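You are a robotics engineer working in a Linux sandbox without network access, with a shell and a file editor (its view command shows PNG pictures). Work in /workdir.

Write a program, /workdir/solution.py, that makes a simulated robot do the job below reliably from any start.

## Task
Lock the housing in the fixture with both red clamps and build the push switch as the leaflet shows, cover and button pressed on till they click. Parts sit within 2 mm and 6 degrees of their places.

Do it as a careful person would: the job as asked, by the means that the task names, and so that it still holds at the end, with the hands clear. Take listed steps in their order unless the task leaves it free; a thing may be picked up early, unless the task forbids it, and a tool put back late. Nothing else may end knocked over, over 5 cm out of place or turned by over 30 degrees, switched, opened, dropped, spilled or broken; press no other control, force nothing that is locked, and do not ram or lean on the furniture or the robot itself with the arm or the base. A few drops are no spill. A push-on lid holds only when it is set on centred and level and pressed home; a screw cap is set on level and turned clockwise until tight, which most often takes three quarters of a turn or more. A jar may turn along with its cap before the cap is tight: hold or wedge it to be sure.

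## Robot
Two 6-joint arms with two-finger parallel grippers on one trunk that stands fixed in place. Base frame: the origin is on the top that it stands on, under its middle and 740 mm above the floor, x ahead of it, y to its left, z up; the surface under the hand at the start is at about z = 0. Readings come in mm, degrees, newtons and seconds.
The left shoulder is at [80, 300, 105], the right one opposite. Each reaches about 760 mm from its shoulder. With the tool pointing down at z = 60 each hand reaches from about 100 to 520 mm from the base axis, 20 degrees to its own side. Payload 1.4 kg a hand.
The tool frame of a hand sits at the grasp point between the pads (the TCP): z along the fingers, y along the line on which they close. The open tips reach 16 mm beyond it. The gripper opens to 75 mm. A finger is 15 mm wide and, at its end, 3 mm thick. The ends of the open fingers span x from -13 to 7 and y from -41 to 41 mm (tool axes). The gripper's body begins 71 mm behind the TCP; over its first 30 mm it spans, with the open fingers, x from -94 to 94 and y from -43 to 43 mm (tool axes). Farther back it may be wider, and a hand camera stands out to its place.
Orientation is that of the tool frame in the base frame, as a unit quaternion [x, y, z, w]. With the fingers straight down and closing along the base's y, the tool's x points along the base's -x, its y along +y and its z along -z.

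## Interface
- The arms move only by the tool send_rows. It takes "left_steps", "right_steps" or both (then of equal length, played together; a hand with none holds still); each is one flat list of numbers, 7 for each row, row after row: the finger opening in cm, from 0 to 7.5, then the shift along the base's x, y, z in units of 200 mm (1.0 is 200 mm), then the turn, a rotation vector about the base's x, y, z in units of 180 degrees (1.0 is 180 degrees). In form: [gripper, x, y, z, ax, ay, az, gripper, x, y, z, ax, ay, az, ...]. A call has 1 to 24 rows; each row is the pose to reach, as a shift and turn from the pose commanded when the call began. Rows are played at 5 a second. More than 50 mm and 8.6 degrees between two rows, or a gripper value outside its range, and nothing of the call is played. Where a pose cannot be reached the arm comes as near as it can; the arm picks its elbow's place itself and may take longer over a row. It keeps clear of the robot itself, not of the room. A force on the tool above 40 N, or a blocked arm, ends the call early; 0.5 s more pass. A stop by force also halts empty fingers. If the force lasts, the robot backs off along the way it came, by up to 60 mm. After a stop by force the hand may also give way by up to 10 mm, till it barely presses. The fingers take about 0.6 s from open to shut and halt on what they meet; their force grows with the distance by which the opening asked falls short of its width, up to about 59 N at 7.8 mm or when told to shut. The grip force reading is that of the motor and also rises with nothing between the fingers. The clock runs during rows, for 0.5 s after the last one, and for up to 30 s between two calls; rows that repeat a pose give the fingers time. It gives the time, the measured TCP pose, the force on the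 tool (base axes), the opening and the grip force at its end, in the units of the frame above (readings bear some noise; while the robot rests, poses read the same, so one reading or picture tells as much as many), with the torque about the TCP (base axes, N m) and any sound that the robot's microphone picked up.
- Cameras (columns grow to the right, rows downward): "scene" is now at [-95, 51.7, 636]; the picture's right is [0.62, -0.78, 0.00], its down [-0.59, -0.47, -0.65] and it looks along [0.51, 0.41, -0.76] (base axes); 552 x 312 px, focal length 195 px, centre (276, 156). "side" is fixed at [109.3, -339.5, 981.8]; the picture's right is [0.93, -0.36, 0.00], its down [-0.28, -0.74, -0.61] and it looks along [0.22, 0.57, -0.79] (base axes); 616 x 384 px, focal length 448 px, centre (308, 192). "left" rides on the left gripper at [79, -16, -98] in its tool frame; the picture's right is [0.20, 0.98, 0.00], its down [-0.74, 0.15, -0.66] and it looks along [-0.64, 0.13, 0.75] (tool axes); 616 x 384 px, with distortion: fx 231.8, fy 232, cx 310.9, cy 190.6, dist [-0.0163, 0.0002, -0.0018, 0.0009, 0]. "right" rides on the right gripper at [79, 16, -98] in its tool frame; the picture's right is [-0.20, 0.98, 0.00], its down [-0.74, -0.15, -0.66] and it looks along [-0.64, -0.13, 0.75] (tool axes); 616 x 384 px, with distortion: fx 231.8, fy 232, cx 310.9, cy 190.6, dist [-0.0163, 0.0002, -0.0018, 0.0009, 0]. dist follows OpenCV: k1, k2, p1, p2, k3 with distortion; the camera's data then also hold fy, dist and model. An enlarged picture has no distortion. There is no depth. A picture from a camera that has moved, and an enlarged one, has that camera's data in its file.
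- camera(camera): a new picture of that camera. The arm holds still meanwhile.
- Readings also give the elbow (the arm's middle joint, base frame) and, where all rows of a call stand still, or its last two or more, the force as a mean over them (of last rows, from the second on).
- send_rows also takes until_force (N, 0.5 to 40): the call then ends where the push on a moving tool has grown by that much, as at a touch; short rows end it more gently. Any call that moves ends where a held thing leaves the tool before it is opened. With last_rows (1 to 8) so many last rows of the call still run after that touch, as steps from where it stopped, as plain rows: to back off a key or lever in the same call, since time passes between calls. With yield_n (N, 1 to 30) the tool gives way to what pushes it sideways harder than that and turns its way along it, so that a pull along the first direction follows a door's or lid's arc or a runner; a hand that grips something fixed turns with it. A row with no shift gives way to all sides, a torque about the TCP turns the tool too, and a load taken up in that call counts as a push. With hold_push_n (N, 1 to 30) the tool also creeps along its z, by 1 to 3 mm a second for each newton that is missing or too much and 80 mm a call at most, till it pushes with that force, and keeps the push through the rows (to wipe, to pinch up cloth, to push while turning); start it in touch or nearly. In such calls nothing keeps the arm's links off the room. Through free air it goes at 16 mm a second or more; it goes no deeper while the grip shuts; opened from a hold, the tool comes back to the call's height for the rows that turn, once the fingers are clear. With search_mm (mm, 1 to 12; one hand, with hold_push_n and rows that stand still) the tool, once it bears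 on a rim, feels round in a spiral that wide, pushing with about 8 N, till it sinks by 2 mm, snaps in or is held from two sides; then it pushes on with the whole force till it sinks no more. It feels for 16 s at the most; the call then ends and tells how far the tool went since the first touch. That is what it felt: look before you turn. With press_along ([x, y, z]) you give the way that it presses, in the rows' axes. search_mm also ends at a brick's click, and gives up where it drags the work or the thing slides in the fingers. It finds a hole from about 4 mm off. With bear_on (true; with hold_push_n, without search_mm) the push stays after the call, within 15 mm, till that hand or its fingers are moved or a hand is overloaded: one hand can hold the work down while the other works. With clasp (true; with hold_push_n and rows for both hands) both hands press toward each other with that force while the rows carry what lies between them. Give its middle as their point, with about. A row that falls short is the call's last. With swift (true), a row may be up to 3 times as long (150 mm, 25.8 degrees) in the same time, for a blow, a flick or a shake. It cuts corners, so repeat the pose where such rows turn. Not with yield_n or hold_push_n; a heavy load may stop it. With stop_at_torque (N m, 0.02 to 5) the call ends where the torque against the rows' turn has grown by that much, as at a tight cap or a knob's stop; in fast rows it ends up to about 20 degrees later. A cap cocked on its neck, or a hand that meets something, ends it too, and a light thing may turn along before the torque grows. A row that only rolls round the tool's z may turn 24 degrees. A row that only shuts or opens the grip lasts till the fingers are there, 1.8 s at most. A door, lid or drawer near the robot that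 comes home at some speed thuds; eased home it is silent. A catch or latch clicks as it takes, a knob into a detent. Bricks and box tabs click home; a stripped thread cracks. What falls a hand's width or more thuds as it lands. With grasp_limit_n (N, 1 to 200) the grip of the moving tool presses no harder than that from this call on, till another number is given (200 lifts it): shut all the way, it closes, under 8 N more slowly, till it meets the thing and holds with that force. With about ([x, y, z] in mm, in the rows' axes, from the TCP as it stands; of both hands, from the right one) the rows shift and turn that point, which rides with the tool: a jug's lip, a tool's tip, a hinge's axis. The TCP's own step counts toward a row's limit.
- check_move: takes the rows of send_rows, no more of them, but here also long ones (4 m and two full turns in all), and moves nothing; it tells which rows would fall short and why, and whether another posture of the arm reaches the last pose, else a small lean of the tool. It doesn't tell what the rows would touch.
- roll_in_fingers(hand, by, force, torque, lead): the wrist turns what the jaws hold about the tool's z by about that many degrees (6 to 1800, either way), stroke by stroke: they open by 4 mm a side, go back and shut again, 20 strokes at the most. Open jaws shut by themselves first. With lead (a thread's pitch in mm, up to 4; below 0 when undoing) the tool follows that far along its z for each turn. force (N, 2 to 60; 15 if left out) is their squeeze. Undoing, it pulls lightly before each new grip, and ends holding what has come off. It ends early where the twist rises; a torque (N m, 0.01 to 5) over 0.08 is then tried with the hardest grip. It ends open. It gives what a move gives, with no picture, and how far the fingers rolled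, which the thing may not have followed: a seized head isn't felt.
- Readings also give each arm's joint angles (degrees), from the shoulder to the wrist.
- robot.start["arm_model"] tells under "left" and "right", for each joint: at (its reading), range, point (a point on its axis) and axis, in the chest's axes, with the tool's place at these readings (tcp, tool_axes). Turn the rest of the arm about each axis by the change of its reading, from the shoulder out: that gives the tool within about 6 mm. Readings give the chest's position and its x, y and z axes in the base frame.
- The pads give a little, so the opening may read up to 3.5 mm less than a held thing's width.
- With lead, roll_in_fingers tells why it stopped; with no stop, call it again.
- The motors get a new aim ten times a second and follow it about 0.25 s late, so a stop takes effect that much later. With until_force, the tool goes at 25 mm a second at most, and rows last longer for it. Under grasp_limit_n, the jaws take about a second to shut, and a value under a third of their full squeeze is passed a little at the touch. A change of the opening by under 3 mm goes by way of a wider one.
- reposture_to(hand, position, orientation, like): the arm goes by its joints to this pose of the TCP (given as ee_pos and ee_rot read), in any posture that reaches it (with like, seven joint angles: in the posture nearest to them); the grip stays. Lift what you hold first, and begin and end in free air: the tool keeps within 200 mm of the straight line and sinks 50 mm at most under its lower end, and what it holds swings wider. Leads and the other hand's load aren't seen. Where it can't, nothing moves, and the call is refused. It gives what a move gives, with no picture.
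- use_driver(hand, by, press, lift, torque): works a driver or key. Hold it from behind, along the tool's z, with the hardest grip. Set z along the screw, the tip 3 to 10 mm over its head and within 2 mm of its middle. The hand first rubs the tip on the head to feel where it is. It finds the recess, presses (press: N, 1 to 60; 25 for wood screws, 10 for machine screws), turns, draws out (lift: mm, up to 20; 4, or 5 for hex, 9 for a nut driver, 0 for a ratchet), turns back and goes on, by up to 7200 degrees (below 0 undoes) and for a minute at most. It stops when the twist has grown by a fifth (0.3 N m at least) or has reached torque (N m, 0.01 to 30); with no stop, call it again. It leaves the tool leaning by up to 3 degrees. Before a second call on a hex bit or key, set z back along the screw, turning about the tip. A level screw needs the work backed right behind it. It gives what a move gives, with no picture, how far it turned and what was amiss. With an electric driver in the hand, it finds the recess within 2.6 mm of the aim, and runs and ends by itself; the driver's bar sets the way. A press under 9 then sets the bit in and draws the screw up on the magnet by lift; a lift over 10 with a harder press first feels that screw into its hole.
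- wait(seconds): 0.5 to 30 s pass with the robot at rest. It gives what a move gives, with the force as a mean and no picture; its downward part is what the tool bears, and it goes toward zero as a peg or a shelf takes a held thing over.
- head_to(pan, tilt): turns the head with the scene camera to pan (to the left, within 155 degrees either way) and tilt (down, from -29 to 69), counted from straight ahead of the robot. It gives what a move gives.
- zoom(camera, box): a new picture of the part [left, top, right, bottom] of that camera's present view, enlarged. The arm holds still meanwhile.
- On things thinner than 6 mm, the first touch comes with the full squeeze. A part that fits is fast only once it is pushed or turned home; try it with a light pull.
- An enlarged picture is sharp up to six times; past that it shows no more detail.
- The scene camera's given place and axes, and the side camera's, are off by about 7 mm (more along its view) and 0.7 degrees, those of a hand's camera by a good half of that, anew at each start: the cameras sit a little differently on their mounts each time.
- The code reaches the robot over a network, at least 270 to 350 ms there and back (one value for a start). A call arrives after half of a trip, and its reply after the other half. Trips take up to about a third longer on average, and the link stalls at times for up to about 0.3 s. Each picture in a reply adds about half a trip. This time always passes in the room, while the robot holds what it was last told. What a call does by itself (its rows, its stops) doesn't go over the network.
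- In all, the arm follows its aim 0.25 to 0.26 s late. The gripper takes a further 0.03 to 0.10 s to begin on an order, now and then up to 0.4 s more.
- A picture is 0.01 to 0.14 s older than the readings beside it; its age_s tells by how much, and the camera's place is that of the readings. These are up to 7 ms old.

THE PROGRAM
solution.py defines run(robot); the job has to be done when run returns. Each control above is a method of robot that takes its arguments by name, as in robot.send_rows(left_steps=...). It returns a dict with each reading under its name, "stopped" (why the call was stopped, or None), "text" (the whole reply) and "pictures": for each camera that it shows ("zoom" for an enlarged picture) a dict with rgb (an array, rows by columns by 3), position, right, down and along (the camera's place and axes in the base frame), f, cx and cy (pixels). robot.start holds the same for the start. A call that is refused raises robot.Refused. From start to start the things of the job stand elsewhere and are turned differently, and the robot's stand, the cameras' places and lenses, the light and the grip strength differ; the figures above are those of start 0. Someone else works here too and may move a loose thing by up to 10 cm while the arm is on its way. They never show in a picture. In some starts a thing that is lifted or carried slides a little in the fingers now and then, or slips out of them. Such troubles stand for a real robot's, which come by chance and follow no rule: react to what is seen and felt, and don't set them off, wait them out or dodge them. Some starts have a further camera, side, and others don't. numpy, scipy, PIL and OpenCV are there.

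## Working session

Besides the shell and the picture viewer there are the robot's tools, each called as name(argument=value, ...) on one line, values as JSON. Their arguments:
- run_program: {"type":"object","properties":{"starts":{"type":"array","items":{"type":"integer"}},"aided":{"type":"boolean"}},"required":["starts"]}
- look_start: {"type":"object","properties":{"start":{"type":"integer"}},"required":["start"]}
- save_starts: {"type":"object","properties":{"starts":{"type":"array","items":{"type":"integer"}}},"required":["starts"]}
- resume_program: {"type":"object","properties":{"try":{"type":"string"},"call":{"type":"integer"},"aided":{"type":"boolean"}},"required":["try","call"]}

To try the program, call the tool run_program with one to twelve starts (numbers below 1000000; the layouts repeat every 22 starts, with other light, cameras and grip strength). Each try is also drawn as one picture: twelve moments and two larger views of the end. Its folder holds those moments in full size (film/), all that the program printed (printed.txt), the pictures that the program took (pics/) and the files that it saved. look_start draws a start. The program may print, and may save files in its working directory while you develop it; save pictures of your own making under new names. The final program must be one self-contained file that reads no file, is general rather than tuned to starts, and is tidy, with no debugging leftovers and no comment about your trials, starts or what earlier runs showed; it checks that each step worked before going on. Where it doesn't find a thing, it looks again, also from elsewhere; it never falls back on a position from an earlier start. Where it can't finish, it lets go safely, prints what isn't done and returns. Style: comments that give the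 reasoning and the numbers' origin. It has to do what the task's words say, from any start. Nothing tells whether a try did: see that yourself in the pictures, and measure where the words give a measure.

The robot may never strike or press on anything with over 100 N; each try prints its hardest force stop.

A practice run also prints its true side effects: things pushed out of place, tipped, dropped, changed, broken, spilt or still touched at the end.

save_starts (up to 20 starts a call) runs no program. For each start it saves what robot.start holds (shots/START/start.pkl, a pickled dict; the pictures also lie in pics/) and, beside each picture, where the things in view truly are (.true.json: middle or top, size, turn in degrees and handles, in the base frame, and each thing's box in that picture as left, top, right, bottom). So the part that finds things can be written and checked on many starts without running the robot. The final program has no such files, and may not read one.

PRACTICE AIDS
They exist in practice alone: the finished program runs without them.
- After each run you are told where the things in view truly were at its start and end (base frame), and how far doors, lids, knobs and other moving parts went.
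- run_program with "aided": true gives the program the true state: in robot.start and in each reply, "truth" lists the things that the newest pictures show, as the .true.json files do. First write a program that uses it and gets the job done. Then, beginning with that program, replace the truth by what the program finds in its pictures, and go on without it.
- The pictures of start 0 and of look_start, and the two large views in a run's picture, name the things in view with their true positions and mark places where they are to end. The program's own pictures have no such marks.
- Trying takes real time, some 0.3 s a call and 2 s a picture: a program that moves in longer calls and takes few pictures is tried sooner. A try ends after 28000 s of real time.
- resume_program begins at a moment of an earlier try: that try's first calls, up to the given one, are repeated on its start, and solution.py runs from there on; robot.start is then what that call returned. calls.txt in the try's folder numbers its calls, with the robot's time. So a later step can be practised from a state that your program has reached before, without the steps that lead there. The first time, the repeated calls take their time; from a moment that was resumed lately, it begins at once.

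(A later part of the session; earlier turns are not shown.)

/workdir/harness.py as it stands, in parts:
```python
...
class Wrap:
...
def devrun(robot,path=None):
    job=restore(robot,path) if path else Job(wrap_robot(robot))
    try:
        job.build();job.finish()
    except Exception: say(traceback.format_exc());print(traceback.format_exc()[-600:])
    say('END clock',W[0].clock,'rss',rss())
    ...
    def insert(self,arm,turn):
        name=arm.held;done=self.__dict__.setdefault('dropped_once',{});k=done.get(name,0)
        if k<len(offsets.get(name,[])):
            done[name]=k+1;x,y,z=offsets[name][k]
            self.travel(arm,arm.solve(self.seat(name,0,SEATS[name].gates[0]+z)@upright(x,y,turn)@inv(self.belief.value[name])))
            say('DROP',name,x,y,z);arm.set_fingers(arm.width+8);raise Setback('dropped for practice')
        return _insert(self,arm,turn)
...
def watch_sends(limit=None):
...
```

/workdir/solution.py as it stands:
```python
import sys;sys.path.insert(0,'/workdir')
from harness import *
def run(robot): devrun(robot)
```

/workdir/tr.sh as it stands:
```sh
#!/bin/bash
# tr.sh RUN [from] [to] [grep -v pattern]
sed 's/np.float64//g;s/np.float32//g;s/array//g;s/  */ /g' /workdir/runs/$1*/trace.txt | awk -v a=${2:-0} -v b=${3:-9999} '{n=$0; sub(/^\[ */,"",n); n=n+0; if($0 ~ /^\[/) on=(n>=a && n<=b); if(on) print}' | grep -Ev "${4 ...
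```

```bash
cd /workdir && cat parts/60_arm.py
```

```text
# ======================================================================================
# Moving one arm.  Paths are planned in the joint angles that the arm is believed to truly have.
# ======================================================================================

BACKLASH = np.array([0.19, 0.07, 0, 0, 0.1, 0.07])      # degrees that a link trails its motor
FRICTION = np.array([[-0.3, -1.1, -0.6, -0.75, -0.67, -0.45],     # degrees that a motor trails its command,
                     [0.27, 0.65, 0.75, 0.55, 0.67, 0.53]])        # when its angle falls and when it rises
CLOSE = 300                                             # mm from a shoulder
STIFFNESS = 0.5                                         # N for each mm that the command lies below a touch


class Setback(Exception):
    """A step did not work out.  Things may have changed, so look again before going on."""


class Barred(Setback):
    """The robot would not go that near to its own body.  Nothing has moved."""


class Blocked(Setback):
    """The arm has met something."""


class Arm:
    def __init__(self, robot, side, belief):
        self.robot, self.side, self.belief = robot, side, belief
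        self.tool, self.camera = side + " tool", side + " camera"
        self.command = self.motors(robot.start)
        self.mount = inv(tool_frame(side, self.command)) @ View(robot.start["pictures"][side]).given
        belief.add_arm(side, self.command, self.mount)
        self.grip = self.opening = FULL_OPENING
        self.lag = FRICTION + [-BACKLASH, BACKLASH]
        self.in_step = False        # whether the robot's commanded pose is known exactly
        self.held, self.width = None, 0.0       # the part between the fingers
        self.parked = np.r_[self.command[0], FOLDED[1:]]
        self.sounds, self.force = [], 0.0       # what was heard, and the last upward force on the tool

    @property
    def joints(self):
        read = self.belief.read[self.side]
        return read + self.belief.bias(self.side, read)

    @property
    def T(self):
        return self.belief.pose(self.tool)

    def solve(self, T):
        return joints_at(self.side, T @ inv(self.belief.value[self.tool]))

    @property
    def offsets(self):
        return self.belief.value[self.side][:6]

    def is_parked(self):
        return norm(self.belief.read[self.side] - self.parked) < 6

    def room(self, joints):
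        return joint_room(joints - self.offsets)

    def strain(self, joints):
        """A cost for a nearly stretched elbow.  It leaves no reach for corrections, and the hand strays up and down."""
        return np.square(np.maximum(STRETCHED - (joints - self.offsets)[..., 2], 0) / 6)

    def guard(self, joints, opening):
        """Distance of the hand from where the robot refuses to take it; that goes by the joint readings."""
        frames, balls = link_frames(self.side, joints - self.offsets), hand_balls(opening, self.mount)
        hand, upper_arm = carried(frames[-1], balls), (frames[1][:, None, :3, 3], frames[2][:, None, :3, 3], UPPER_ARM_GUARD)
        return np.min([(off_segment(hand, a, b) - balls[:, 3]).min(1) - radius for a, b, radius in (*GUARDS, upper_arm)], 0)

    def motors(self, reply):
        """The joint readings are rounded, so they give the hand's turn and the TCP reading its place."""
        q, sign = reply[self.side + "_joint angles"], SIDES[self.side]
        rough = tool_frame(self.side, [-sign * q[0], q[1], q[3] - 90, q[4] - 90, sign * (q[5] - 90), sign * q[6]])
        return joints_at(self.side, pose(rough[:3, :3], reply[self.side + "_ee_pos"]))

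    def passed(self, motor_path):
        """The links follow their motors through the backlash."""
        links = self.belief.read[self.side]
        for motors in motor_path:
            links = np.clip(links, motors - BACKLASH, motors + BACKLASH)
        self.belief.arm_moved(self.side, links)

    def rows(self, commands):
        origin, rows, turn = tool_frame(self.side, self.command), [], np.zeros(3)
        for T in tool_frame(self.side, commands):
            last, turn = turn, Rotation.from_matrix(T[:3, :3] @ origin[:3, :3].T).as_rotvec() / np.pi
            if norm(turn - last) > 1:       # past half a turn, keep going the same way round
                turn -= 2 * unit(turn)
            rows += [self.grip / 10, *(T - origin)[:3, 3] / 200, *turn]
        return {self.side + "_steps": [float(v) for v in rows]}

    def send(self, commands, **options):
        """Play joint commands as rows.  Gives the motors' angles at the end.  Near its guards the robot
        is asked first, because a move that it cuts short leaves the commanded pose unknown."""
        commands = np.array(commands)
        if self.in_step and (commands != self.command).any() and self.guard(commands + self.offsets, self.grip).min() < 15:
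            if "robot's body" in self.robot.check_move(**self.rows(commands[::-1 - len(commands) // 24][::-1]))["text"]:
                raise Barred(f"the {self.side} arm would come too near to the robot's body")
        for first in range(0, len(commands), 24):
            reply = self.robot.send_rows(**self.rows(commands[first:first + 24]), **options)
            self.command = commands[first:first + 24][-1]
            self.opening, self.force = reply[self.side + "_opening"], reply[self.side + "_wrist_force"][2]
            self.sounds += [line for line in reply["text"].splitlines() if line.startswith("heard")]
            trouble = reply["stopped"] or next((words for words in ("out of reach", "leant on") if words in reply["text"]), None)
            if trouble:
                self.command, self.in_step = self.motors(reply), False
                self.passed([self.command])
                met = any(words in trouble for words in ("force", "blocked", "leant on"))
                raise (Blocked if met else Setback)(f"the {self.side} arm reports: {trouble}")
        return self.motors(reply)

    def get_in_step(self):
        """Rows count from the commanded pose, which is not told.  This sets it outright, in free air.
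        Close to its body the robot refuses that; the guess then has to serve for the way out."""
        if not self.in_step:
            T = tool_frame(self.side, self.command)
            with suppress(self.robot.Refused):
                reply = self.robot.reposture_to(hand=self.side, position=T[:3, 3].tolist(),
                                                orientation=Rotation.from_matrix(T[:3, :3]).as_quat().tolist())
                self.passed([self.motors(reply)])
                self.in_step = True

    def lead_to(self, commands, command):
        """Append steps up to a command, none over 8 degrees or 35 mm (25 mm with a load).  With the
        arm nearly stretched they shrink to a third, or the hand goes on creeping for seconds after them."""
        way = np.linspace(commands[-1], np.clip(command, JOINT_LOW - 2, JOINT_HIGH + 2), 33)
        tools = tool_frame(self.side, way)
        lengths = np.linalg.norm(np.diff(tools[:, :3, 3], axis=0), axis=1) / (25 if self.held else 35)
        turns = np.degrees(Rotation.from_matrix(tools[1:, :3, :3] @ tools[:-1, :3, :3].transpose(0, 2, 1)).magnitude()) / 8
        slowing = np.interp(way[1:, 2], (STRETCHED - 10, STRETCHED + 10), (3, 1))
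        steps = np.r_[0, np.cumsum(np.max([lengths, turns, np.abs(np.diff(way[:, 2])) / 8], 0) * slowing + 1e-6)]
        shares = np.interp(np.linspace(0, steps[-1], int(np.ceil(steps[-1])) + 1), steps, np.linspace(0, 1, 33))
        commands += [way[0] + share * (way[-1] - way[0]) for share in shares[1:]]

    def follow(self, path, touching=False):
        """Go along joint angles.  Each joint's command leads it by the lag that its friction causes in
        that direction; the lags are learnt from free moves."""
        start = at = self.belief.read[self.side]
        goals, run, commands = start + np.array(path) - self.joints, np.zeros(6), [self.command]
        goals += self.belief.bias(self.side, start) - self.belief.bias(self.side, goals)
        for goal in goals:
            step = np.where(np.abs(goal - at) > 0.04, goal - at, 0)
            at, run = at + step, np.where(step * run < 0, step, run + step)
            led = at + self.lag[(step > 0).astype(int), range(6)]
            held = np.clip(commands[-1], *(at + 0.6 * self.lag))        # well short of slipping
            self.lead_to(commands, np.where(step != 0, led, held))
        # After a stretch the joints wander for another second, and may stick with the hand 27 mm off.
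        restless = min(command[2] for command in commands[-15:]) < STRETCHED
        motors = self.send(commands[1:] + commands[-1:] * (7 if restless else 2))
        self.passed(goals - goals[-1] + motors if norm(goals[-1] - start) > 3 and not touching else [motors])
        miss = norm(np.diff(tool_frame(self.side, [motors, goals[-1]])[:, :3, 3], axis=0))
        if not touching and miss > (35 if restless else 20):
            self.relax()
            raise Blocked(f"something is in the {self.side} arm's way")
        lag = np.clip(self.command - self.belief.read[self.side], *(2 * FRICTION + [-BACKLASH, BACKLASH]))
        for j in np.flatnonzero((np.abs(run) > 1) & (np.abs(run) < 20) & (not (touching or restless))):
            self.lag[int(run[j] > 0), j] += 0.25 * (lag[j] - self.lag[int(run[j] > 0), j])

    def nudge(self, change):
        """Turn some joints by a little.  A joint that sticks is asked for more each time, starting from
        less than its usual lag, because it cannot be stopped once it slips."""
        at, way = self.belief.read[self.side], np.sign(change)
        lead = way * np.maximum(way * (self.command - at), 0.8 * way * self.lag[(way > 0).astype(int), range(6)])
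        commands = [self.command]
        self.lead_to(commands, np.where(way != 0, at + change + lead, self.command))
        self.passed([self.send(commands[1:] + commands[-1:] * 2)])

    def line(self, *poses, step=8.0):
        """Joint angles along straight lines from the present pose through the given ones."""
        path = []
        for A, B in zip((self.T, *poses), poses):
            twist = to_twist(inv(A) @ B)
            count = int(np.ceil(max(norm(twist[:3]) / step, norm(twist[3:]) / 4, 0.1)))
            path += [A @ from_twist(twist * t) for t in np.linspace(0, 1, count + 1)[1:]]
        return self.solve(np.array(path))

    def move(self, *poses, step=8.0, touching=False):
        path = self.line(*poses, step=step)
        if self.room(path).min() < -0.8:
            raise Setback(f"a move is beyond the {self.side} arm's joints")
        self.follow(path, touching=touching)

    def way_out(self, *poses):
        """A path as nearly along the lines as the joints allow, with 5 degrees to spare while the command is in doubt."""
        spare = 0 if self.in_step else 5
        motors = np.clip(self.line(*poses) - self.offsets, JOINT_LOW + spare, JOINT_HIGH - spare)
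        return np.r_[[self.joints], motors + self.offsets]

    def withdraw(self, *poses):
        self.follow(self.way_out(*poses), touching=True)

    def settle(self, T, within=0.5, height=1.5, point=(0, 0, TIP)):
        """Come to rest with a point of the tool where T puts it, within so many mm across and in
        height.  Friction leaves each joint that moves about 0.2 degrees off, so the last corrections
        use only the shoulder, for height, and the wrist, whose levers are short.
        Gives whether it had to move."""
        fine = [1, 3, 4, 5]
        for attempt in range(12):
            *links, tool = link_frames(self.side, self.joints)
            axes = np.array([link[:3, axis] for link, axis in zip(links, JOINT_AXES)])
            levers = np.radians(np.cross(axes, apply(tool, point) - [link[:3, 3] for link in links]))
            turn = Rotation.from_matrix(T[:3, :3] @ self.T[:3, :3].T).as_rotvec(degrees=True)
            change = np.zeros(6)
            change[fine] = np.linalg.solve(np.c_[levers, axes @ T[:3, 2]][fine].T,
                                           np.r_[apply(T, point) - apply(self.T, point), turn @ T[:3, 2]])
            if norm(turn - change @ axes) > 1.0 + 0.1 * attempt or np.abs(change).max() > 2:
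                self.move(T, step=15)
                continue
            reach = np.maximum(np.linalg.norm(levers, axis=1), 1.0)
            change[np.abs(change) * reach < np.array([1, height, 1, within, within, within]) * (1 + 0.08 * attempt)] = 0
            if not change.any():
                break
            self.nudge(change)
        return attempt > 0

    def dip(self, point):
        """The turn of the joints that lowers a point by 1 mm.  The shoulder is about level with the work,
        so it does that alone, and the joints that would stir the point sideways can stay stuck."""
        return np.eye(6)[1] * np.degrees(1 / (norm((point - shoulder(self.side))[:2]) - 20))

    def sink(self, joints):
        """The like for the fingertips down at the bench.  Close to the shoulder the elbow has to help,
        or they would swing inward."""
        tip, *moved = tool_frame(self.side, joints + np.eye(6)[:3] * [[0], [1], [1]])[:, :3] @ (0, 0, TIP, 1)
        if reach_of(tip) > CLOSE:
            return self.dip(tip)
        return np.r_[0, np.linalg.lstsq((moved - tip).T, (0, 0, -1), rcond=None)[0], 0, 0, 0]

    def relax(self):
        """Stop pushing."""
        self.follow([self.joints], touching=True)

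    def set_fingers(self, opening, **options):
        self.grip = float(np.clip(opening, 0, FULL_OPENING))
        self.passed([self.send([self.command] * 3, **options)])

    def picture(self, points=None):
        """A view of the hand camera, enlarged on the points if they are given."""
        lens, zoom = self.robot.start["pictures"][self.side], 1
        height, width = lens["rgb"].shape[:2]
        if points is not None:
            seen = apply(inv(self.belief.pose(self.camera)), points)
            uv = np.clip(lens["f"] * seen[:, :2] / np.maximum(seen[:, 2:], 1) + (lens["cx"], lens["cy"]), 0, (width, height))
            zoom = min(6, *((width, height) / (np.ptp(uv, axis=0) + 1)))
        if zoom < 1.1:
            view = View(self.robot.camera(camera=self.side)["pictures"][self.side])
        else:
            half = np.array([width, height]) / zoom / 2
            middle = np.clip((uv.min(0) + uv.max(0)) / 2, half, (width, height) - half)
            view = View(self.robot.zoom(camera=self.side, box=np.r_[middle - half, middle + half].tolist())["pictures"]["zoom"])
        self.passed([joints_at(self.side, view.given @ inv(self.mount))])
        view.camera, view.T = self.camera, self.belief.pose(self.camera)
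        return view
```

```bash
cd /workdir && ls runs/061_start165/ | head -50; cat harness.py; cat build.py; W=260 ./tr.sh 061_start165 100 141 " fit | settle "
```

```text
calls.txt
cp_048.pkl
cp_061.pkl
cp_081.pkl
cp_096.pkl
cp_110.pkl
cp_120.pkl
cp_131.pkl
cp_139.pkl
cp_141.pkl
cp_169.pkl
cp_174.pkl
cp_176.pkl
cp_187.pkl
cp_204.pkl
cp_247.pkl
cp_264.pkl
cp_276.pkl
cp_287.pkl
cp_297.pkl
cp_310.pkl
cp_318.pkl
cp_332.pkl
cp_339.pkl
cp_374.pkl
cp_375.pkl
cp_388.pkl
film
film.png
fits
pics
printed.txt
solution.py
trace.txt
# dev only: tracing wrappers round the final-style parts
from lib import *
import lib,os,traceback
class Wrap:
    def __init__(s,robot):
        s._r=robot;s.start=robot.start;s.Refused=robot.Refused;s.n=0;s.last=robot.start;s.truth={};s.clock=0;s.note(robot.start)
    def note(s,r):
        s.clock=r.get('clock',s.clock)
        if r.get('truth'): s.truth=r['truth']
    def __getattr__(s,n):
        if n.startswith('_'): raise AttributeError(n)
        def call(**kw):
            r=getattr(s._r,n)(**kw);s.n+=1;s.note(r)
            if 'clock' in r:
                s.last=r
                odd=[l for l in r['text'].splitlines() if not l.startswith(('clock','left_','right_','chest','head pan','left joints allow','right joints allow'))]
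                odd=[l for l in odd if not l.startswith("stops so far")]
                if odd or r["stopped"]: say('  TEXT',n,r['stopped'],' | '.join(odd)[:300])
            return r
        return call
    def __getstate__(s): return {k:v for k,v in s.__dict__.items() if k not in('_r','Refused','last')}
    def __setstate__(s,d): s.__dict__.update(d)
W=[None];T0=time.time();TRACE=[]
def say(*a):
    if not TRACE: TRACE.append(open('trace.txt','w'))
    print(f'[{W[0].n:3d}]',*a,file=TRACE[0],flush=True)
def wrap_robot(robot):
    TRACE.clear();W[0]=Wrap(robot);return W[0]
def fmt(T): return '(%.1f %.1f %.1f | %.1f %.1f %.1f)'%tuple(to_twist(T))
_fit=Cell.fit
def fit(self,view,name,expected=None):
    t=time.time();E=self.pose(name) if expected is None else expected;d=self.belief.doubt(view.camera,name)
    f=_fit(self,view,name,expected)
    say(f'   fit {name} sup {f.support:.2f} mer {f.merit:.2f} L{f.length:.0f} f{view.f:.0f} off',fmt(inv(E)@f.T),'sig %.1f %.1f'%(np.sqrt(np.trace(d[:3,:3])),np.sqrt(np.trace(d[3:,3:]))),f'{time.time()-t:.1f}s')
    os.makedirs('fits',exist_ok=True);o=self.occluders(view,[name])
    if max(view.size)<1000:
        view.im=draw(view,kind_of(name).shape,f.T,o,im=getattr(view,'im',None));cv2.imwrite(f'fits/{W[0].n:03d}.jpg',view.im,[1,85])
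    pickle.dump(dict(rgb=cv2.imencode('.png',view.rgb)[1],f=view.f,centre=view.centre,T=view.T,E=E,fit=f.T,doubt=d,others=[x for x in o if norm(x.middle-E[:3,3])<250],name=name),open(f'fits/{W[0].n:03d}_{name.split()[0]}.pkl','wb')) if os.path.exists('/workdir/KEEP') else None
    return f
Cell.fit=fit
_settle=Arm.settle
def settle(self,T,*a,**k):
    n=W[0].n;e0=fmt(inv(self.T)@T);r=_settle(self,T,*a,**k);say(f'   settle {e0} -> {fmt(inv(self.T)@T)} in {W[0].n-n}');return r
Arm.settle=settle
_travel=Cell.travel
def travel(self,arm,goal):
    t=time.time();r=_travel(self,arm,goal);say(f'   travel {arm.side} {np.round(goal)} err {np.round(arm.joints-goal,1)} {time.time()-t:.1f}s');return r
def checkpoint(obj,label):
    pickle.dump(obj,open(f'cp_{label}.pkl','wb'));say('CHECKPOINT',label,'call',W[0].n)
def restore(robot,path):
    obj=pickle.load(open(path,'rb'));w=obj.robot;w._r=robot;w.Refused=robot.Refused;w.last=robot.start;W[0]=w;TRACE.clear();return obj
lib.say=say;lib.fmt=fmt
KEY={'contact unit':'contact','orange terminal':'orange','green terminal':'green','first cord grip':'cord','second cord grip':'cord'}
def seed(cell,S):
    B=cell.belief;rng=np.random.default_rng(0)
    for name in ['fixture','leaflet',*PARTS]:
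        T=truepose(S,KEY.get(name,name))[name.startswith('second')]
        T=shift(*rng.normal(0,3,2))@T;B.put(name,T,level_spread(T,5,.3,.1,2));cell.known.add(name)
    for name,end in CLAMPS.items(): B.put(name,clamp_pose(end,0),spread(.3,.3,.3,.1,.1,2),'fixture');cell.known.add(name)
def fetch(cell,arm,name):
    B=cell.belief
    V=cell.viewpoints(arm,cell.pose(name)[:3,3],190,but=(name,));cell.travel(arm,V[0]);say(name,cell.look(arm,name),fmt(cell.pose(name)))
    G=grasps(kind_of(name),np.eye(4),SEATS[name].depth,(-30,-20,-10,0,10,20,30))
    p,op=cell.pick_costs(arm,name,cell.pose(name),G);f,turn=cell.fitting_costs(arm,name,G);k=np.argmin(p+f)
    say('grasp',k,fmt(G[k].T),op[k],turn[k],(p+f)[k])
    if not np.isfinite((p+f)[k]): return None
    cell.pick(arm,name,G[k],op[k]);say('held',arm.opening,fmt(inv(B.value[name])))
    return turn[k]

_advance=Job.advance
def advance(self,name):
    pickle.dump(self,open(f'cp_{W[0].n:03d}.pkl','wb'));say('ADVANCE',name,'clock',W[0].clock)
    return _advance(self,name)
Job.advance=advance
_find=Finder.find
def find(self,name):
    say('FIND',name);r=_find(self,name);say('FOUND',name,fmt(self.pose(name)));return r
Finder.find=find
_route=Cell.route
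def route(self,arm,goal):
    t=time.time();r=_route(self,arm,goal);say(f'   route {arm.side} {np.round(goal)} {None if r is None else len(r)} {time.time()-t:.1f}s');return r
Cell.route=route
def devrun(robot,path=None):
    job=restore(robot,path) if path else Job(wrap_robot(robot))
    try:
        job.build();job.finish()
    except Exception: say(traceback.format_exc());print(traceback.format_exc()[-600:])
    say('END clock',W[0].clock,'rss',rss())
def seeded(robot):
    S=int(os.getcwd().split('start')[-1].split('_')[0])%22;J=Job(wrap_robot(robot))
    for name in ['fixture','leaflet',*PARTS]:
        P=truepose(S,KEY.get(name,name))
        if len(P)>name.startswith('second'): T=P[name.startswith('second')];J.belief.put(name,T,level_spread(T,3,.3,.1,2));J.known.add(name)
    for name,end in CLAMPS.items(): J.belief.put(name,clamp_pose(end,0),spread(.3,.3,.3,.1,.1,2),'fixture');J.known.add(name)
    J.order.sort(key=lambda side: norm(J.pose('fixture')[:3,3]-shoulder(side)))
    J.bench=J.in_range(GRID)&(GRID[...,0]>120)&(np.linalg.norm(GRID-J.pose('fixture')[:3,3],axis=2)<330)
    return J,S

import resource
def rss(): return resource.getrusage(resource.RUSAGE_SELF).ru_maxrss//1024
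_survey=Finder.survey
def survey(self):
    r=_survey(self);say('RSS',rss());return r
Finder.survey=survey
_fot=Finder.fits_on_top
def fits_on_top(self,view,name,target,reach):
    if W[0].n: pickle.dump((self,view.rgb,{k:v for k,v in view.__dict__.items() if k not in('rgb','smooth','im')},name,target,reach),open(f'rum_{W[0].n:03d}.pkl','wb'))
    t=time.time();F=_fot(self,view,name,target,reach)
    for f in F: say('  top',name,f'sup {f.support:.2f} q {f.quality:.2f} L{f.length:.0f}',fmt(inv(self.seat(name))@f.T))
    say(f'  top time {time.time()-t:.1f} rss',rss())
    if F:
        f=max(F,key=lambda f:f.quality);os.makedirs('fits',exist_ok=True);cv2.imwrite(f'fits/rum_{W[0].n:03d}.jpg',draw(view,kind_of(name).shape,f.T,self.occluders(view)),[1,85])
    return F
Finder.fits_on_top=fits_on_top
_insert=Handler.insert
def droprun(robot,offsets,path=None):
    """practice: let go of each part once on its way to the seat"""
    def insert(self,arm,turn):
        name=arm.held;done=self.__dict__.setdefault('dropped_once',{});k=done.get(name,0)
        if k<len(offsets.get(name,[])):
            done[name]=k+1;x,y,z=offsets[name][k]
            self.travel(arm,arm.solve(self.seat(name,0,SEATS[name].gates[0]+z)@upright(x,y,turn)@inv(self.belief.value[name])))
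            say('DROP',name,x,y,z);arm.set_fingers(arm.width+8);raise Setback('dropped for practice')
        return _insert(self,arm,turn)
    Handler.insert=insert
    def find(self,name):
        try: return _find2(self,name)
        except Setback as e:
            if 'not to be found' in str(e): say('GIVE UP');raise SystemExit
            raise
    _find2=Finder.find;Finder.find=find
    with suppress(SystemExit): devrun(robot,path)
def watch_letgo():
    def let_go(self,arm,wider,base,T,doubt):
        def note(w):
            if base is None:
                name=arm.held;v=self.picture(arm,name);os.makedirs('fits',exist_ok=True);cv2.imwrite(f'fits/w{W[0].n:03d}_{w}.jpg',v.rgb[:,:,::-1])
                say('  watch',w,fmt(arm.T),'part',fmt(self.pose(name)),np.round(W[0].last[arm.side+'_wrist_force'],1))
        note('touch');arm.relax();note('relax');arm.set_fingers(arm.width+wider);note('open')
        self.belief.put(arm.held,T,doubt,base);arm.held=None
    Handler.let_go=let_go
def watch_sends(limit=None):
    np.set_printoptions(precision=1,suppress=True,linewidth=200)
    _send=Arm.send;_follow=Arm.follow
    def send(self,commands,**o):
        if limit and W[0].n>=limit: raise SystemExit
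        m=_send(self,commands,**o)
        say('     send',len(commands),'cmd',self.command,'err',m-self.command,'mm',(tool_frame(self.side,m)-tool_frame(self.side,self.command))[:3,3],'F',np.array(W[0].last[self.side+'_wrist_force']));return m
    def follow(self,path,touching=False):
        say('     follow',self.joints,'->',*np.array(path)[-3:]);return _follow(self,path,touching)
    Arm.send=send;Arm.follow=follow
def upgrade(job):
    B=job.belief
    for side in SIDES:
        if len(B.value[side])==10:
            k=B.rows[side].stop;P=np.insert(np.insert(B.P,[k,k],0,0),[k,k],0,1);P[k,k],P[k+1,k+1]=.1**2,.1**2;B.P=P
            B.rows={n:slice(r.start+2*(r.start>=k),r.stop+2*(r.stop>=k)) for n,r in B.rows.items()};B.value[side]=np.r_[B.value[side],0,0]
    return job
_restore=restore
def restore(robot,path): return upgrade(_restore(robot,path))
# build.py final|dev [cp path]  -> solution.py
import sys,glob,re,ast
def final():
    src=open('/workdir/head.txt').read()
    for f in sorted(glob.glob('/workdir/parts/*.py')):
        t=open(f).read().strip('\n')
        t='\n'.join(l for l in t.split('\n') if not re.match(r'\s*say\(',l))
        src+=('' if src.endswith('"""\n') else '\n\n')+t+'\n'
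    ast.parse(src);return src
if sys.argv[1]=='final': s=final()
else: s="import sys;sys.path.insert(0,'/workdir')\nfrom harness import *\ndef run(robot): devrun(robot%s)\n"%(','+repr(__import__('os').path.abspath(glob.glob(sys.argv[2])[0])) if len(sys.argv)>2 else '')
open(sys.argv[3] if len(sys.argv)>3 else '/workdir/solution.py','w').write(s)
[105] TEXT send_rows None heard: click
[106] turned (83.1 1.3 0.5 | 0.7 0.2 -90.1) [3.6, -7.3, 2.8] ['heard: click']
[110] clamp right clamp 89.8005311305042
[110] ADVANCE contact unit clock 215.4
[110] choice contact unit 4.6 ('left', '(-1.0 -1.7 46.2 | -151.1 -87.3 -13.2)', '(0.0 0.0 0.0 | 0.0 0.0 0.0)', (26.0))
[110] route left [ -1. 47. -35. -15. 9. -111.] 3 0.2s
[118] closed 5.6 7.0 7.0
[120] ADVANCE contact unit clock 232.2
[120] deliver contact unit 0.5385759087119301 inf False
[120] route left [ -2. 4. 7. -14. -10. 108.] 3 0.3s
[125] entry (-0.2 -0.2 5.5 | 1.4 0.6 0.1)
[126] down (0.7 0.3 4.7 | 0.8 -0.2 -0.0) 11.3 []
[127] seen (0.4 0.6 5.8 | 1.7 -0.7 0.3)
[131] seat contact unit (0.1 -0.0 -0.7 | -0.4 -0.2 0.2)
[131] ADVANCE orange terminal clock 258.4
[131] choice orange terminal 16.3 ('left', '(-8.7 -0.0 30.5 | 0.0 130.0 0.0)', '(-0.1 -1.8 0.1 | -9.2 0.0 -7.7)', (54.0))
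[131] stroke orange terminal -4.800383489036615 ('left', '(667.0 556.1 37.0 | 91.4 122.1 47.7)', ([ 18., 62., -47., -55., 3., -93.]), ([-98.67, -35.91, 0. ]), ([14.71, 18.72, 25.19]))
[131] route left [ 18. 60. -47. -55. 3. -93.] 2 0.1s
[138] raked (1.8 5.5 8.8 | -1.6 0.6 0.1) 1.0 (666.6 556.2 37.0 | 91.3 122.2 47.7) (666.6 556.2 37.0 | 91.3 122.2 47.7)
[139] ADVANCE orange terminal clock 289.8
[139] FIND orange terminal
[139] route left [ 17. 43. -33. -30. 2. -84.] 2 0.0s
[141] inspect orange terminal [564. 515. 12.] 1 ((0.82), (1.76), '(569.2 514.1 0.1 | -0.2 -0.4 -13.8)')
[141] FOUND orange terminal (568.6 514.4 0.0 | -0.0 -0.0 -13.8)
[141] ADVANCE orange terminal clock 292.4
[141] choice orange terminal 11.3 ('left', '(-0.0 -5.7 32.3 | -110.4 110.4 29.6)', '(0.0 0.0 0.0 | 0.0 0.0 0.0)', (42.0))
[141] route left [ 17. 61. -59. -18. 26. 55.] 2 0.1s
```

```bash
cd /workdir && cat parts/80_planning.py; cat parts/90_job.py
```

```text
# ======================================================================================
# Choosing grasps.  Costs are in rough units of risk: under 3 is easy, over 10 is a last resort.
# ======================================================================================

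PAD = np.array([0, 0, TIP - 4])         # the middle of the part of the pads that grips
PITCHES = range(-50, 41, 10)            # beyond these the camera or the gripper's rail meets the bench
STAGING = 8.0                           # the cost of setting a part down and taking it anew
RAKE_DEPTH = 6                          # how much deeper than a part's edge the fingers go, where they can
STROKES = np.arange(0, 106, 15)         # lengths by which a part may be raked; in longer ones it gets away sideways

# Further handles of upright parts, as (x, y, height of the top, turn of the closing line, width):
# the walls between the housing's pockets and the contact unit's plunger.
HANDLES = {"housing": [(x, -7, HOUSING_TOP, yaw, 9.2) for x in (-18, 18) for yaw in (90, 270)],
           "contact unit": [(0, 0, 39, yaw, 7.0) for yaw in range(0, 360, 30)]}
# Where no square grasp will do, the fingers may close askew, by these (turn, slope); the part gives way.
SKEWS = list(product((0, -12, 12, -24, 24), repeat=2))

# T is the tool's pose in the part once it is held, and width the part's between the pads; as the fingers
# begin to shut, these are the approach and the span.  The cost tells how awkward the hold is.
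Grasp = namedtuple("Grasp", "T width cost approach span", defaults=[0, None, None])
# A pose on the bench, and the cost that is left from there.
Stage = namedtuple("Stage", "place rest cost")


def cheapest(choices):
    """Of tuples that begin with a cost, the one that costs least."""
    return min(choices, key=lambda choice: choice[0])


def pinch(point, yaw, pitch, slope=0):
    """The tool with its pads at a point, closing along y turned by the yaw, leaning about that line."""
    R = rot_z(yaw) @ rot_x(slope) @ rot_y(pitch) @ DOWN
    return pose(R, point - R @ PAD)


def backed_off(T, distance, vertical):
    """Tool poses drawn back, either straight up or along the fingers."""
    return shift(z=distance) @ T if vertical else T @ shift(z=-distance)


def extent(kind, rest):
    """Lowest and highest corner of the block by which a part is gripped, when it lies in this rest."""
    x, y, z = kind.size
    corners = apply(rest, lattice((-x / 2, x / 2), (-y / 2, y / 2), (0, z)))
    return corners.min(0), corners.max(0)


def grasps(name, T, skews=SKEWS[:1]):
    """Ways to take a part that lies as T does between the pads.  One that is not upright is taken
    by its middle, so that it can be set down on another face.  A long one may be taken near an end."""
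    kind, holds, found = kind_of(name), [], []
    rest = max(kind.rests(), key=lambda rest: rest[2, :3] @ T[2, :3])
    low, high = extent(kind, rest)
    for yaw in range(0, 360, 30 if kind.period == 0 and abs(rest[2, 2]) > 0.9 else 90):
        if kind.period and np.abs(rot_z(yaw)[:, 1] @ rest[:3, :3]).max() < 0.9:
            continue        # the pads would meet its corners
        length, width = (high - low)[[1, 0] if yaw % 180 == 90 else [0, 1]]
        for along in (0, -36, 36) if length > 100 else (0,):
            x, y, _ = (low + high) / 2 + along * rot_z(yaw)[:, 0]
            depth = SEATS[name].depth if tilt_of(rest) < 1 else high[2] / 2 + 7
            holds.append((x, y, high[2] - depth, yaw, width, abs(along) / 18))
            if T[2, 3] > TALLEST_PART:      # on the fixture there may be room for a shallow hold only
                holds.append((x, y, high[2] - 6, yaw, width, abs(along) / 18 + 3))
    if tilt_of(rest) < 1:
        holds += [(x, y, top - 9, yaw, width, 2) for x, y, top, yaw, width in HANDLES.get(name, ())]
    for (x, y, lowest, yaw, width, cost), pitch, (turn, slope) in product(holds, PITCHES, skews):
        skew = np.radians(np.hypot(turn, slope))
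        span = width / np.cos(skew) + 24 * np.tan(skew)         # the part faces up to 24 mm of each finger
        if span < FULL_OPENING - 8:
            # The lowest corner of the fingertips is at the given height; on a slope, that of the upper one.
            below_pad = 4 * np.cos(np.radians(pitch)) + 6 * abs(np.sin(np.radians(pitch)))
            point = np.array([x, y, max(lowest - width / 2 * np.tan(np.radians(abs(slope))), 2.5) + below_pad])
            square, askew = inv(rest) @ pinch(point, yaw, pitch), inv(rest) @ pinch(point, yaw + turn, pitch, slope)
            found.append(Grasp(square, width, cost + (pitch / 25) ** 2 + (turn / 12) ** 2 + (slope / 9) ** 2, askew, span))
    return found


def touchdown(kind, rest, grasp):
    """The cost and the pose with which a part in this hold meets the bench, to come to this rest.  It may
    touch down on an edge, leaning by under half the angle at which it would topple."""
    tool, (low, high) = rest @ grasp.T, extent(kind, rest)
    pitch = np.degrees(np.arctan2(tool[2, 0], -tool[2, 2]))
    topple = np.degrees(np.arctan2(np.abs(tool[1::-1, 1]) @ (high - low)[:2], high[2]))
    lean = pitch - np.clip(pitch, -42, 30)
    if abs(tool[2, 1]) > 0.45 or abs(lean) > topple / 2 + 10:
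        return np.inf, None
    lean = np.clip(lean, -topple / 2, topple / 2)
    touch = from_twist(np.r_[0, 0, 0, -lean * tool[:3, 1]]) @ rest
    return abs(lean) / 8, shift(z=-apply(touch, kind.corners)[:, 2].min()) @ touch


class Planner(Finder):
    def __init__(self, robot):
        super().__init__(robot)
        self.failures = []          # (side, tool pose) of attempts that came to nothing
        self.stages = {}

    def misgivings(self, arm, poses):
        """A cost for tool poses like those that failed before, and for calling on the farther arm."""
        costs = np.full(len(poses), 1.5 * (arm.side != self.order[0]))
        for side, T in self.failures:
            apart = np.linalg.norm((poses - T)[:, :3, 3], axis=1) / 40, np.linalg.norm((poses - T)[:, :3, :3], axis=(1, 2)) / 0.5
            costs += 4 * (side == arm.side) * np.exp(-np.square(apart).sum(0))
        return costs

    def awkwardness(self, arm, poses, openings, solids, needed, vertical):
        """A cost for each tool pose and the last 40 mm to it; infinite where it cannot be done or
        leaves less than the needed room (mm)."""
        poses, openings = np.reshape(poses, (-1, 4, 4)), np.round(openings) + np.zeros(len(poses))
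        joints = np.stack([arm.solve(backed_off(poses, distance, vertical)) for distance in (0, 15, 40)], 1)
        room = arm.room(joints).min(1)
        costs = np.where(room > 1, 3 / (1 + np.abs(room)) + arm.strain(joints).max(1), np.inf)
        for opening in np.unique(openings):
            index = np.flatnonzero(np.isfinite(costs) & (openings == opening))
            if len(index):
                # The floor is let down by what the hand's balls allow for errors, as the bench has been measured.
                # A guard is only roughly known, and at worst the robot refuses the move, so it may be tried.
                clear = self.clearance(arm, joints[index].reshape(-1, 6), opening, solids, floor=-3, daring=14)
                clear = clear.reshape(-1, 3).min(1)
                costs[index] += np.interp(arm.guard(joints[index, 0], opening), (-12, -2, 2, 12), (30, 20, 5, 0))
                costs[index] += np.where(clear > needed, 2 / (1 + np.abs(clear - needed)), np.inf)
        return costs + self.misgivings(arm, poses)

    def concealment(self, arm, name, poses):
        """For each tool pose, the share of a thing that other things hide from the hand camera."""
        body, solids = apply(self.pose(name), kind_of(name).corners[::2]), self.obstacles(arm, name)
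        return np.array([hidden(body, apply(T, arm.mount[:3, 3]), solids).mean() for T in poses])

    def pick_costs(self, arm, name, options):
        """Cost and finger opening for each grasp.  The fingers stray by up to 4 mm as they come down,
        so they open wide where there is room."""
        solids, poses = self.obstacles(arm, name), self.pose(name) @ [grasp.approach for grasp in options]
        best, spans = (np.full(len(options), np.inf), np.zeros(len(options))), np.array([grasp.span for grasp in options])
        for gap in (19, 12, 7):
            openings = np.minimum(2 * np.ceil((spans + gap) / 2), FULL_OPENING)
            costs = self.awkwardness(arm, poses, openings, solids, 2.5 if gap > 7 else 0.5, self.belief.parent[name] is not None)
            costs += np.array([grasp.cost for grasp in options]) + np.square(np.maximum(19 - (openings - spans), 0) / 4.5)
            best = np.minimum(costs, best[0]), np.where(costs < best[0], openings, best[1])
        usable = np.isfinite(best[0])
        best[0][usable] += np.minimum(30 * self.concealment(arm, name, poses[usable]) ** 2, 12)
        return best

    def fitting_costs(self, arm, name, options):
        """Cost and best turn in its seat for each grasp.  The camera has to look down into the seat,
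        which it does up to a lean of about 35 degrees."""
        turns, solids = np.arange(0, 360, kind_of(name).period or 45), self.obstacles(arm, name)
        leans, costs = 180 - np.array([tilt_of(grasp.T) for grasp in options]), np.full((len(options), len(turns)), np.inf)
        usable = np.flatnonzero(leans < 35)
        if len(usable):
            poses = [self.seat(name, turn, SEATS[name].z + 3) @ options[k].T for k in usable for turn in turns]
            openings = np.repeat([options[k].width + 4 for k in usable], len(turns))
            costs[usable] = self.awkwardness(arm, poses, openings, solids, 0.5, True).reshape(len(usable), -1)
        off_middle = np.array([norm(apply(grasp.T, PAD)[:2]) for grasp in options])      # it would tilt under the push
        return costs.min(1) + (leans / 25) ** 2 + (off_middle / 12) ** 2, turns[costs.argmin(1)]

    def free_places(self, name):
        """Level poses on bare bench where a part has room: at up to 20 spots, well apart, by preference
        roomy, in easy reach and near to where it is."""
        kind, solids = kind_of(name), self.solids((*SIDES, name))
        cells = GRID[ndimage.binary_erosion(ndimage.binary_closing(self.bench, iterations=2), iterations=2)]
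        room = np.min([solid.distance(cells + (0, 0, 5)) for solid in solids], 0) - min(kind.size) / 2
        reach = np.linalg.norm((cells - shoulder(self.order[0]))[:, :2], axis=1)
        away = np.linalg.norm((cells - self.pose(name)[:3, 3])[:, :2], axis=1)
        merit = np.minimum(room, 90) - 0.3 * np.maximum(np.abs(reach - 380) - 100, 0) - 0.15 * away
        merit[room <= 25], spots = -np.inf, []
        while len(spots) < 20 and np.isfinite(merit).any():
            spots.append(cells[merit.argmax()])
            merit[np.linalg.norm(cells - spots[-1], axis=1) < 75] = -np.inf
        places = np.reshape([upright(*spot[:2], yaw) for spot in spots for yaw in range(0, 360, 30)], (-1, 4, 4))
        return places[gaps(carried(places, self.load_points(name, shift(z=2))), 0, solids) > 15]

    def list_stages(self, name):
        """Where and how a part could be set down.  The cost left is that of the best grasp there by which it can
        be fitted, if it is upright, or else be turned toward upright."""
        if name not in self.stages:
            kind, places, stages = kind_of(name), self.free_places(name), []
            for rest in sorted(kind.rests()[:6], key=tilt_of):
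                options, left = grasps(name, rest), np.full(len(places), STAGING * (1.5 + tilt_of(rest) / 45))
                turning = [[STAGING + touchdown(kind, stage.rest, grasp)[0] + stage.cost.min(initial=np.inf)
                            for grasp in options] for stage in stages]
                for arm in self.arms.values():
                    onward = np.min(turning, 0) if stages else self.fitting_costs(arm, name, options)[0]
                    for k in np.argsort(onward)[:min(10, np.isfinite(onward).sum())]:
                        picking = self.awkwardness(arm, places @ rest @ options[k].T, min(options[k].width + 19, FULL_OPENING),
                                                   self.obstacles(arm, name), 2.5, False)
                        left = np.minimum(left, picking + options[k].cost + onward[k])
                stages.append(Stage(places, rest, left))
            self.stages[name] = stages
        return self.stages[name]

    def staging(self, arm, name, grasp):
        """The best way to set down a part in this hold, as (cost, its pose at the touch, its pose at rest)."""
        best, solids = (np.inf, None, None), self.obstacles(arm, name)
        for places, rest, left in self.list_stages(name):
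            cost, touch = touchdown(kind_of(name), rest, grasp)
            if touch is None:
                continue
            costs = STAGING + left + cost + np.linalg.norm((places - self.pose(name))[:, :3, 3], axis=1) / 400
            trial = np.flatnonzero((costs < best[0]) & (arm.room(arm.solve(places @ touch @ grasp.T)) > 1))
            trial = trial[np.argsort(costs[trial])[:30]]
            opening = min(grasp.width + 14, FULL_OPENING)
            costs = costs[trial] + self.awkwardness(arm, places[trial] @ touch @ grasp.T, opening, solids, 2.5, False)
            if len(trial) and costs.min() < best[0]:
                best = costs.min(), places[trial[costs.argmin()]] @ touch, places[trial[costs.argmin()]] @ rest
        return best

    def choose_grasp(self, name):
        """The cost, arm, grasp and opening that bring a part to its seat most easily, at once or by stages."""
        best = (np.inf,)
        for skews, enough in ((SKEWS[:1], 2 * STAGING), (SKEWS[1:], np.inf)):
            options, choices = grasps(name, self.pose(name), skews), []
            for arm in self.arms.values():
                picking, openings = self.pick_costs(arm, name, options)
                usable = np.argsort(picking)[:min(np.isfinite(picking).sum(), 60)]
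                fitting = self.fitting_costs(arm, name, [options[k] for k in usable])[0]
                choices += [(picking[k], cost, arm, options[k], openings[k]) for k, cost in zip(usable, fitting)]
            best = cheapest([best] + [(picking + fitting, *choice) for picking, fitting, *choice in choices])
            for picking, _, arm, grasp, opening in sorted(choices, key=lambda choice: choice[0])[:30]:
                if picking + STAGING + 2 < best[0]:
                    best = cheapest([best, (picking + self.staging(arm, name, grasp)[0], arm, grasp, opening)])
            if best[0] < enough:
                break
        say("choice", name, round(best[0], 1), np.isfinite(best[0]) and (best[1].side, fmt(best[2].T), fmt(inv(best[2].T) @ best[2].approach), best[3]))
        return best

    def unease(self, name, places):
        """How badly (mm) places on the bench suit a part: beyond a steep hand's reach, close to a shoulder, or hemmed in."""
        reach = reach_of(places)
        room = np.min([solid.distance(places * (1, 1, 0) + (0, 0, 5)) for solid in self.solids((*SIDES, name))], 0)
        return np.maximum(reach - 480, 0) + np.maximum(200 - reach, 0) + np.maximum(45 - room, 0)

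    def catches(self, name):
        """Where fingertips could rake a part, as (cost, point, direction, gain for each length of stroke).
        They should reach 7 mm beyond its trailing edge.  On its top they only catch in a pocket, or
        tip it over, which brings it nearer too."""
        T, solids, found = self.pose(name), self.solids((*SIDES, name)), []
        body = [solid.moved(T) for solid in kind_of(name).shape.solids if solid.radius > 9]      # not the plunger
        middle = np.r_[body[0].middle[:2], max(solid.corners[:, 2].max() for solid in body) - 2]
        outline = self.load_points(name, shift(z=3) @ T)
        far = reach_of(middle) > 680
        for way, side, _ in (rot_z(bearing).T for bearing in range(0, 360, 20)):
            room = gaps(outline + (STROKES[:, None] * way)[:, None], 0, solids)
            free = room > min(3, room[0] - 0.5)
            gains = (self.unease(name, middle[None]) - self.unease(name, middle + STROKES[:, None] * way)) * free.cumprod()
            for aside, beyond in product((0, -0.25, 0.25), (7, 3, -6, -14, -24) if far else (7,)) if gains.max() > 10 else ():
                ray = middle + aside * np.ptp(outline @ side) * side - np.arange(-40, 80)[:, None] * way
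                within = ray[np.min([solid.distance(ray) for solid in body], 0) < 0.5]
                if len(within) > 8 - beyond:
                    found.append(((7 - beyond) / 4 + 2 * (beyond < 0) + 8 * abs(aside), within[-1] - beyond * way, way, gains))
        return sorted(found, key=lambda catch: catch[0] - catch[3].max() / 20)

    def choose_stroke(self, name):
        """The cost, the arm, the tool's pose in the part and the move by which to rake a part to a better place.
        A hand that leans should be drawn back along itself, or it may squeeze the part outward."""
        T, tips, best = self.pose(name), lattice((-6, 6), (-2.8, 2.8), [TIP]), (np.inf,)
        own = [solid.moved(T) for solid in kind_of(name).shape.solids]
        for (cost, point, way, gains), arm in product(self.catches(name), self.arms.values()):
            if cost - gains.max() / 20 > best[0]:
                break
            x, y, _ = point - shoulder(arm.side)
            turns = [rot_z(np.degrees(np.arctan2(y, x))) @ rot_y(pitch) @ rot_z(roll) @ DOWN
                     for pitch in (*range(-72, -40, 3), *range(-40, 41, 10)) for roll in range(-112, 113, 16)]
            poses = np.array([pose(R, point - R @ tips[(tips @ R[2]).argmin()]) for R in turns])
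            deeper = shift(z=-RAKE_DEPTH * (reach_of(point) < CLOSE))
            joints = arm.solve(np.array([shift(*length * way) @ deeper @ poses for length in STROKES]))
            solids, usable, rooms = self.obstacles(arm, name), np.flatnonzero(arm.room(joints[0]) > 0), np.full(len(poses), 30.0)
            usable = usable[self.clearance(arm, arm.solve(shift(z=10) @ poses[usable]), 0, own) > 0.5]
            costs = cost + 1 + poses[:, 2, 2] + 8 * (np.linalg.norm(poses[:, :2, 2], axis=1) + poses[:, :3, 2] @ way)
            costs += self.misgivings(arm, poses) + np.minimum(arm.strain(joints[0]), 2)     # a good catch matters more
            for length, gain, along in zip(STROKES, gains, joints):
                usable = usable[arm.room(along[usable]) > 0]
                rooms[usable] = np.minimum(rooms[usable], self.clearance(arm, along[usable], 0, solids, floor=-4))
                usable = usable[rooms[usable] > 1]
                for k in usable if gain > 10 else ():
                    best = cheapest([best, (costs[k] + 6 / (1 + rooms[k]) - gain / 20, arm, inv(T) @ poses[k], length * way)])
        say("stroke", name, best[0], len(best) > 1 and (best[1].side, fmt(T @ best[2]), np.round(best[1].solve(T @ best[2])), best[3], apply(best[2], (0, 0, TIP))))
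        return best

# ======================================================================================
# The job
# ======================================================================================

STEPS = ["housing", *CLAMPS, *list(PARTS)[1:]]      # the leaflet's order


class Job(Handler):
    troubles = 0        # setbacks since the last recovery

    def deliver(self, arm, to_bench=False):
        """Fit the held part, or set it down if a new grasp serves better, at worst where it came from."""
        name = arm.held
        grasp = Grasp(inv(self.belief.value[name]), arm.width)
        (fitting,), (turn,) = ([np.inf], [0]) if to_bench else self.fitting_costs(arm, name, [grasp])
        staging, touch, rest = self.staging(arm, name, grasp) if fitting > STAGING else (np.inf, None, None)
        say("deliver", name, fitting, staging, touch is not None and fmt(touch))
        if fitting < staging:
            self.presses[name] = 0
            self.insert(arm, turn)
        elif np.isfinite(staging):
            self.set_down(arm, touch, rest)
        else:
            self.set_down(arm, self.source, self.source)

    def advance(self, name):
        """Do whatever brings a step nearer to its end, judging by where things are now."""
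        self.attempt = None
        holders = [arm for arm in self.arms.values() if arm.held]
        if name in CLAMPS:
            self.turn_clamp(name)
        elif holders:
            self.deliver(holders[0], to_bench=name in self.tumbled)        # there its faces can be told apart
        elif name not in self.known:
            self.find(name)
        elif self.belief.parent[name] and self.has_entered(name) and self.presses[name] < 2:
            self.press(name)
        else:
            self.fetch(name)

    def fetch(self, name):
        """Pick a part up, unless it is better raked to an easier place first.  Slender ones may tip over,
        and one that has done so has to be stood up wherever it lies."""
        grasp, size = self.choose_grasp(name), kind_of(name).size
        raking = 15 + 3 * size[2] / min(size[:2]) + STAGING * tilt_of(self.pose(name)) / 60
        stroke = self.choose_stroke(name) if grasp[0] > raking - 5 and not self.belief.parent[name] else [np.inf]
        if raking + stroke[0] < grasp[0]:
            self.rake(stroke[1], name, *stroke[2:])
        elif np.isfinite(grasp[0]):
            self.pick(grasp[1], name, *grasp[2:])
        else:
            self.lose(name)         # a fresh look may show it otherwise
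            raise Setback(f"the {name} cannot be gripped")

    def recover(self):
        """After a setback: note what failed, find out what the hands hold, and get them into free air."""
        if self.attempt:
            self.failures.append(self.attempt)
        for arm in self.arms.values():
            if arm.held:
                arm.set_fingers(0)
                if arm.opening < max(arm.width - 8, 2):
                    self.lose(arm.held)
                    arm.held = None
            elif arm.grip == 0 and arm.opening > 2:
                arm.set_fingers(arm.opening + 12)
            if self.clearance(arm, arm.joints[None], arm.opening, self.obstacles(arm), floor=TALLEST_PART)[0] < TRAVEL_ROOM:
                arm.withdraw(self.retreat(arm))

    def retreat(self, arm):
        """Where to draw a hand back to: straight up or along its fingers.  If even that has failed, the clearest way aslant."""
        def clearness(T):
            room = self.clearance(arm, arm.way_out(T), arm.opening, self.obstacles(arm))
            return room[-1] + 3 * room.min()

        if self.troubles > 1:
            bearings = self.random.uniform(0, 360, 8)
            return max((shift(*rot_z(bearing) @ (25, 0, 25)) @ arm.T for bearing in bearings), key=clearness)
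        return max((backed_off(arm.T, 35, vertical) for vertical in (True, False)), key=lambda T: min(arm.room(arm.solve(T)), 0))

    def insist(self, action, done, tries):
        """Repeat an action until it is done, recovering from setbacks."""
        for _ in range(tries):
            if done():
                break
            try:
                if self.troubles:
                    self.recover()
                self.troubles = 0
                action()
            except Exception as trouble:        # a refused call or a failed computation is a setback too
                print(f"setback: {trouble}")
                say("SETBACK", trouble, "" if isinstance(trouble, Setback) else __import__("traceback").format_exc())
                self.troubles += 1
        return done()

    def build(self):
        if not self.insist(self.survey, lambda: "left clamp" in self.known, 3):
            return
        for name in PARTS:      # all are found first, so that the fingers can keep clear of them
            self.insist(lambda: self.find(name), lambda: name in self.known, 2)
        for name in STEPS:
            self.stages.clear()
            if not self.insist(lambda: self.advance(name), lambda: name in self.fitted, 24):
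                return

    def finish(self):
        for arm in self.arms.values():
            self.insist(lambda: self.deliver(arm, to_bench=True), lambda: not arm.held, 3)
            self.insist(lambda: self.park(arm), arm.is_parked, 3)
        missing = [name for name in STEPS if name not in self.fitted]
        print("not done: " + ", ".join(missing) if missing else "the switch is built and clamped")


def run(robot):
    job = Job(robot)
    job.build()
    job.finish()
```

```bash
cd /workdir && cat > solution.py <<'E'
import sys;sys.path.insert(0,'/workdir')
from harness import *
def run(robot):
    watch_sends(170)
    with suppress(SystemExit): devrun(robot,'/workdir/runs/061_start165/cp_141.pkl')
E
```

```text
(no output)
```

resume_program(try="061_start165", call=141)

```text
start 165: the program ran to its end; ended at 356 s after 29 calls; force stops 2, the hardest at 40 N; side effects: sw mains is still touched; picture: runs/062_start165/film.png
truly, at the start (base frame, mm): long switch housing middle [567.0, 532.0, 11.0], turned -137.0 degrees; orange mains terminal middle [670.0, 538.0, 13.0], turned -19.0 degrees; green load terminal middle [281.0, 218.0, 13.0], turned -111.0 degrees; contact unit middle [569.0, 361.0, 20.0], turned 8.0 degrees; cord grip middle [275.0, 340.0, 12.0], turned -107.0 degrees; cord grip middle [210.0, 87.0, 12.0], turned 98.0 degrees; pilot lamp middle [338.0, 385.0, 16.0], turned -138.0 degrees; switch cover middle [139.0, 25.0, 10.0], turned 88.0 degrees; button cap middle [234.0, -116.0, 8.0], turned -90.0 degrees; leaflet middle [519.0, -23.0, 133.0], turned -150.0 degrees; right swing clamp middle [324.0, 152.0, 83.0], turned to 0.0 degrees (shut 90.0, open 0.0); left swing clamp middle [442.0, 270.0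, 83.0], turned to 0.0 degrees (shut 90.0, open 0.0)
truly, at the end (base frame, mm): long switch housing middle [386.0, 208.0, 73.0], turned -135.0 degrees; orange mains terminal middle [404.0, 235.0, 123.0], turned -134.0 degrees; green load terminal middle [281.0, 218.0, 13.0], turned -111.0 degrees; contact unit middle [381.0, 213.0, 89.0], turned -135.0 degrees; cord grip middle [275.0, 340.0, 12.0], turned -107.0 degrees; cord grip middle [210.0, 87.0, 12.0], turned 98.0 degrees; pilot lamp middle [338.0, 385.0, 16.0], turned -138.0 degrees; switch cover middle [139.0, 25.0, 10.0], turned 88.0 degrees; button cap middle [234.0, -116.0, 8.0], turned -90.0 degrees; left swing clamp middle [442.0, 265.0, 83.0], turned to 90.0 degrees (shut 90.0, open 0.0); right swing clamp middle [329.0, 152.0, 83.0], turned to 90.0 degrees (shut 90.0, open 0.0); leaflet middle [519.0, -23.0, 133.0], turned -150.0 degrees
truly, parts that move: right swing clamp turns from 90 (shut) to 0 (open) degrees: 0 at the start, 0 to 90 on the way, 90 at the end; left swing clamp turns from 90 (shut) to 0 (open) degrees: 0 at the start, 0 to 90 on the way, 90 at the end
setback: the left arm reports: stopped in row 11 (left hand): the force on the tool passed its limit at 40 N (the readings are from after the stop); the commanded pose is now the measured one
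setback: the left arm reports: stopped in row 2 (left hand): the force on the tool passed its limit at 40 N (the readings are from after the stop); the commanded pose is now the measured one
```

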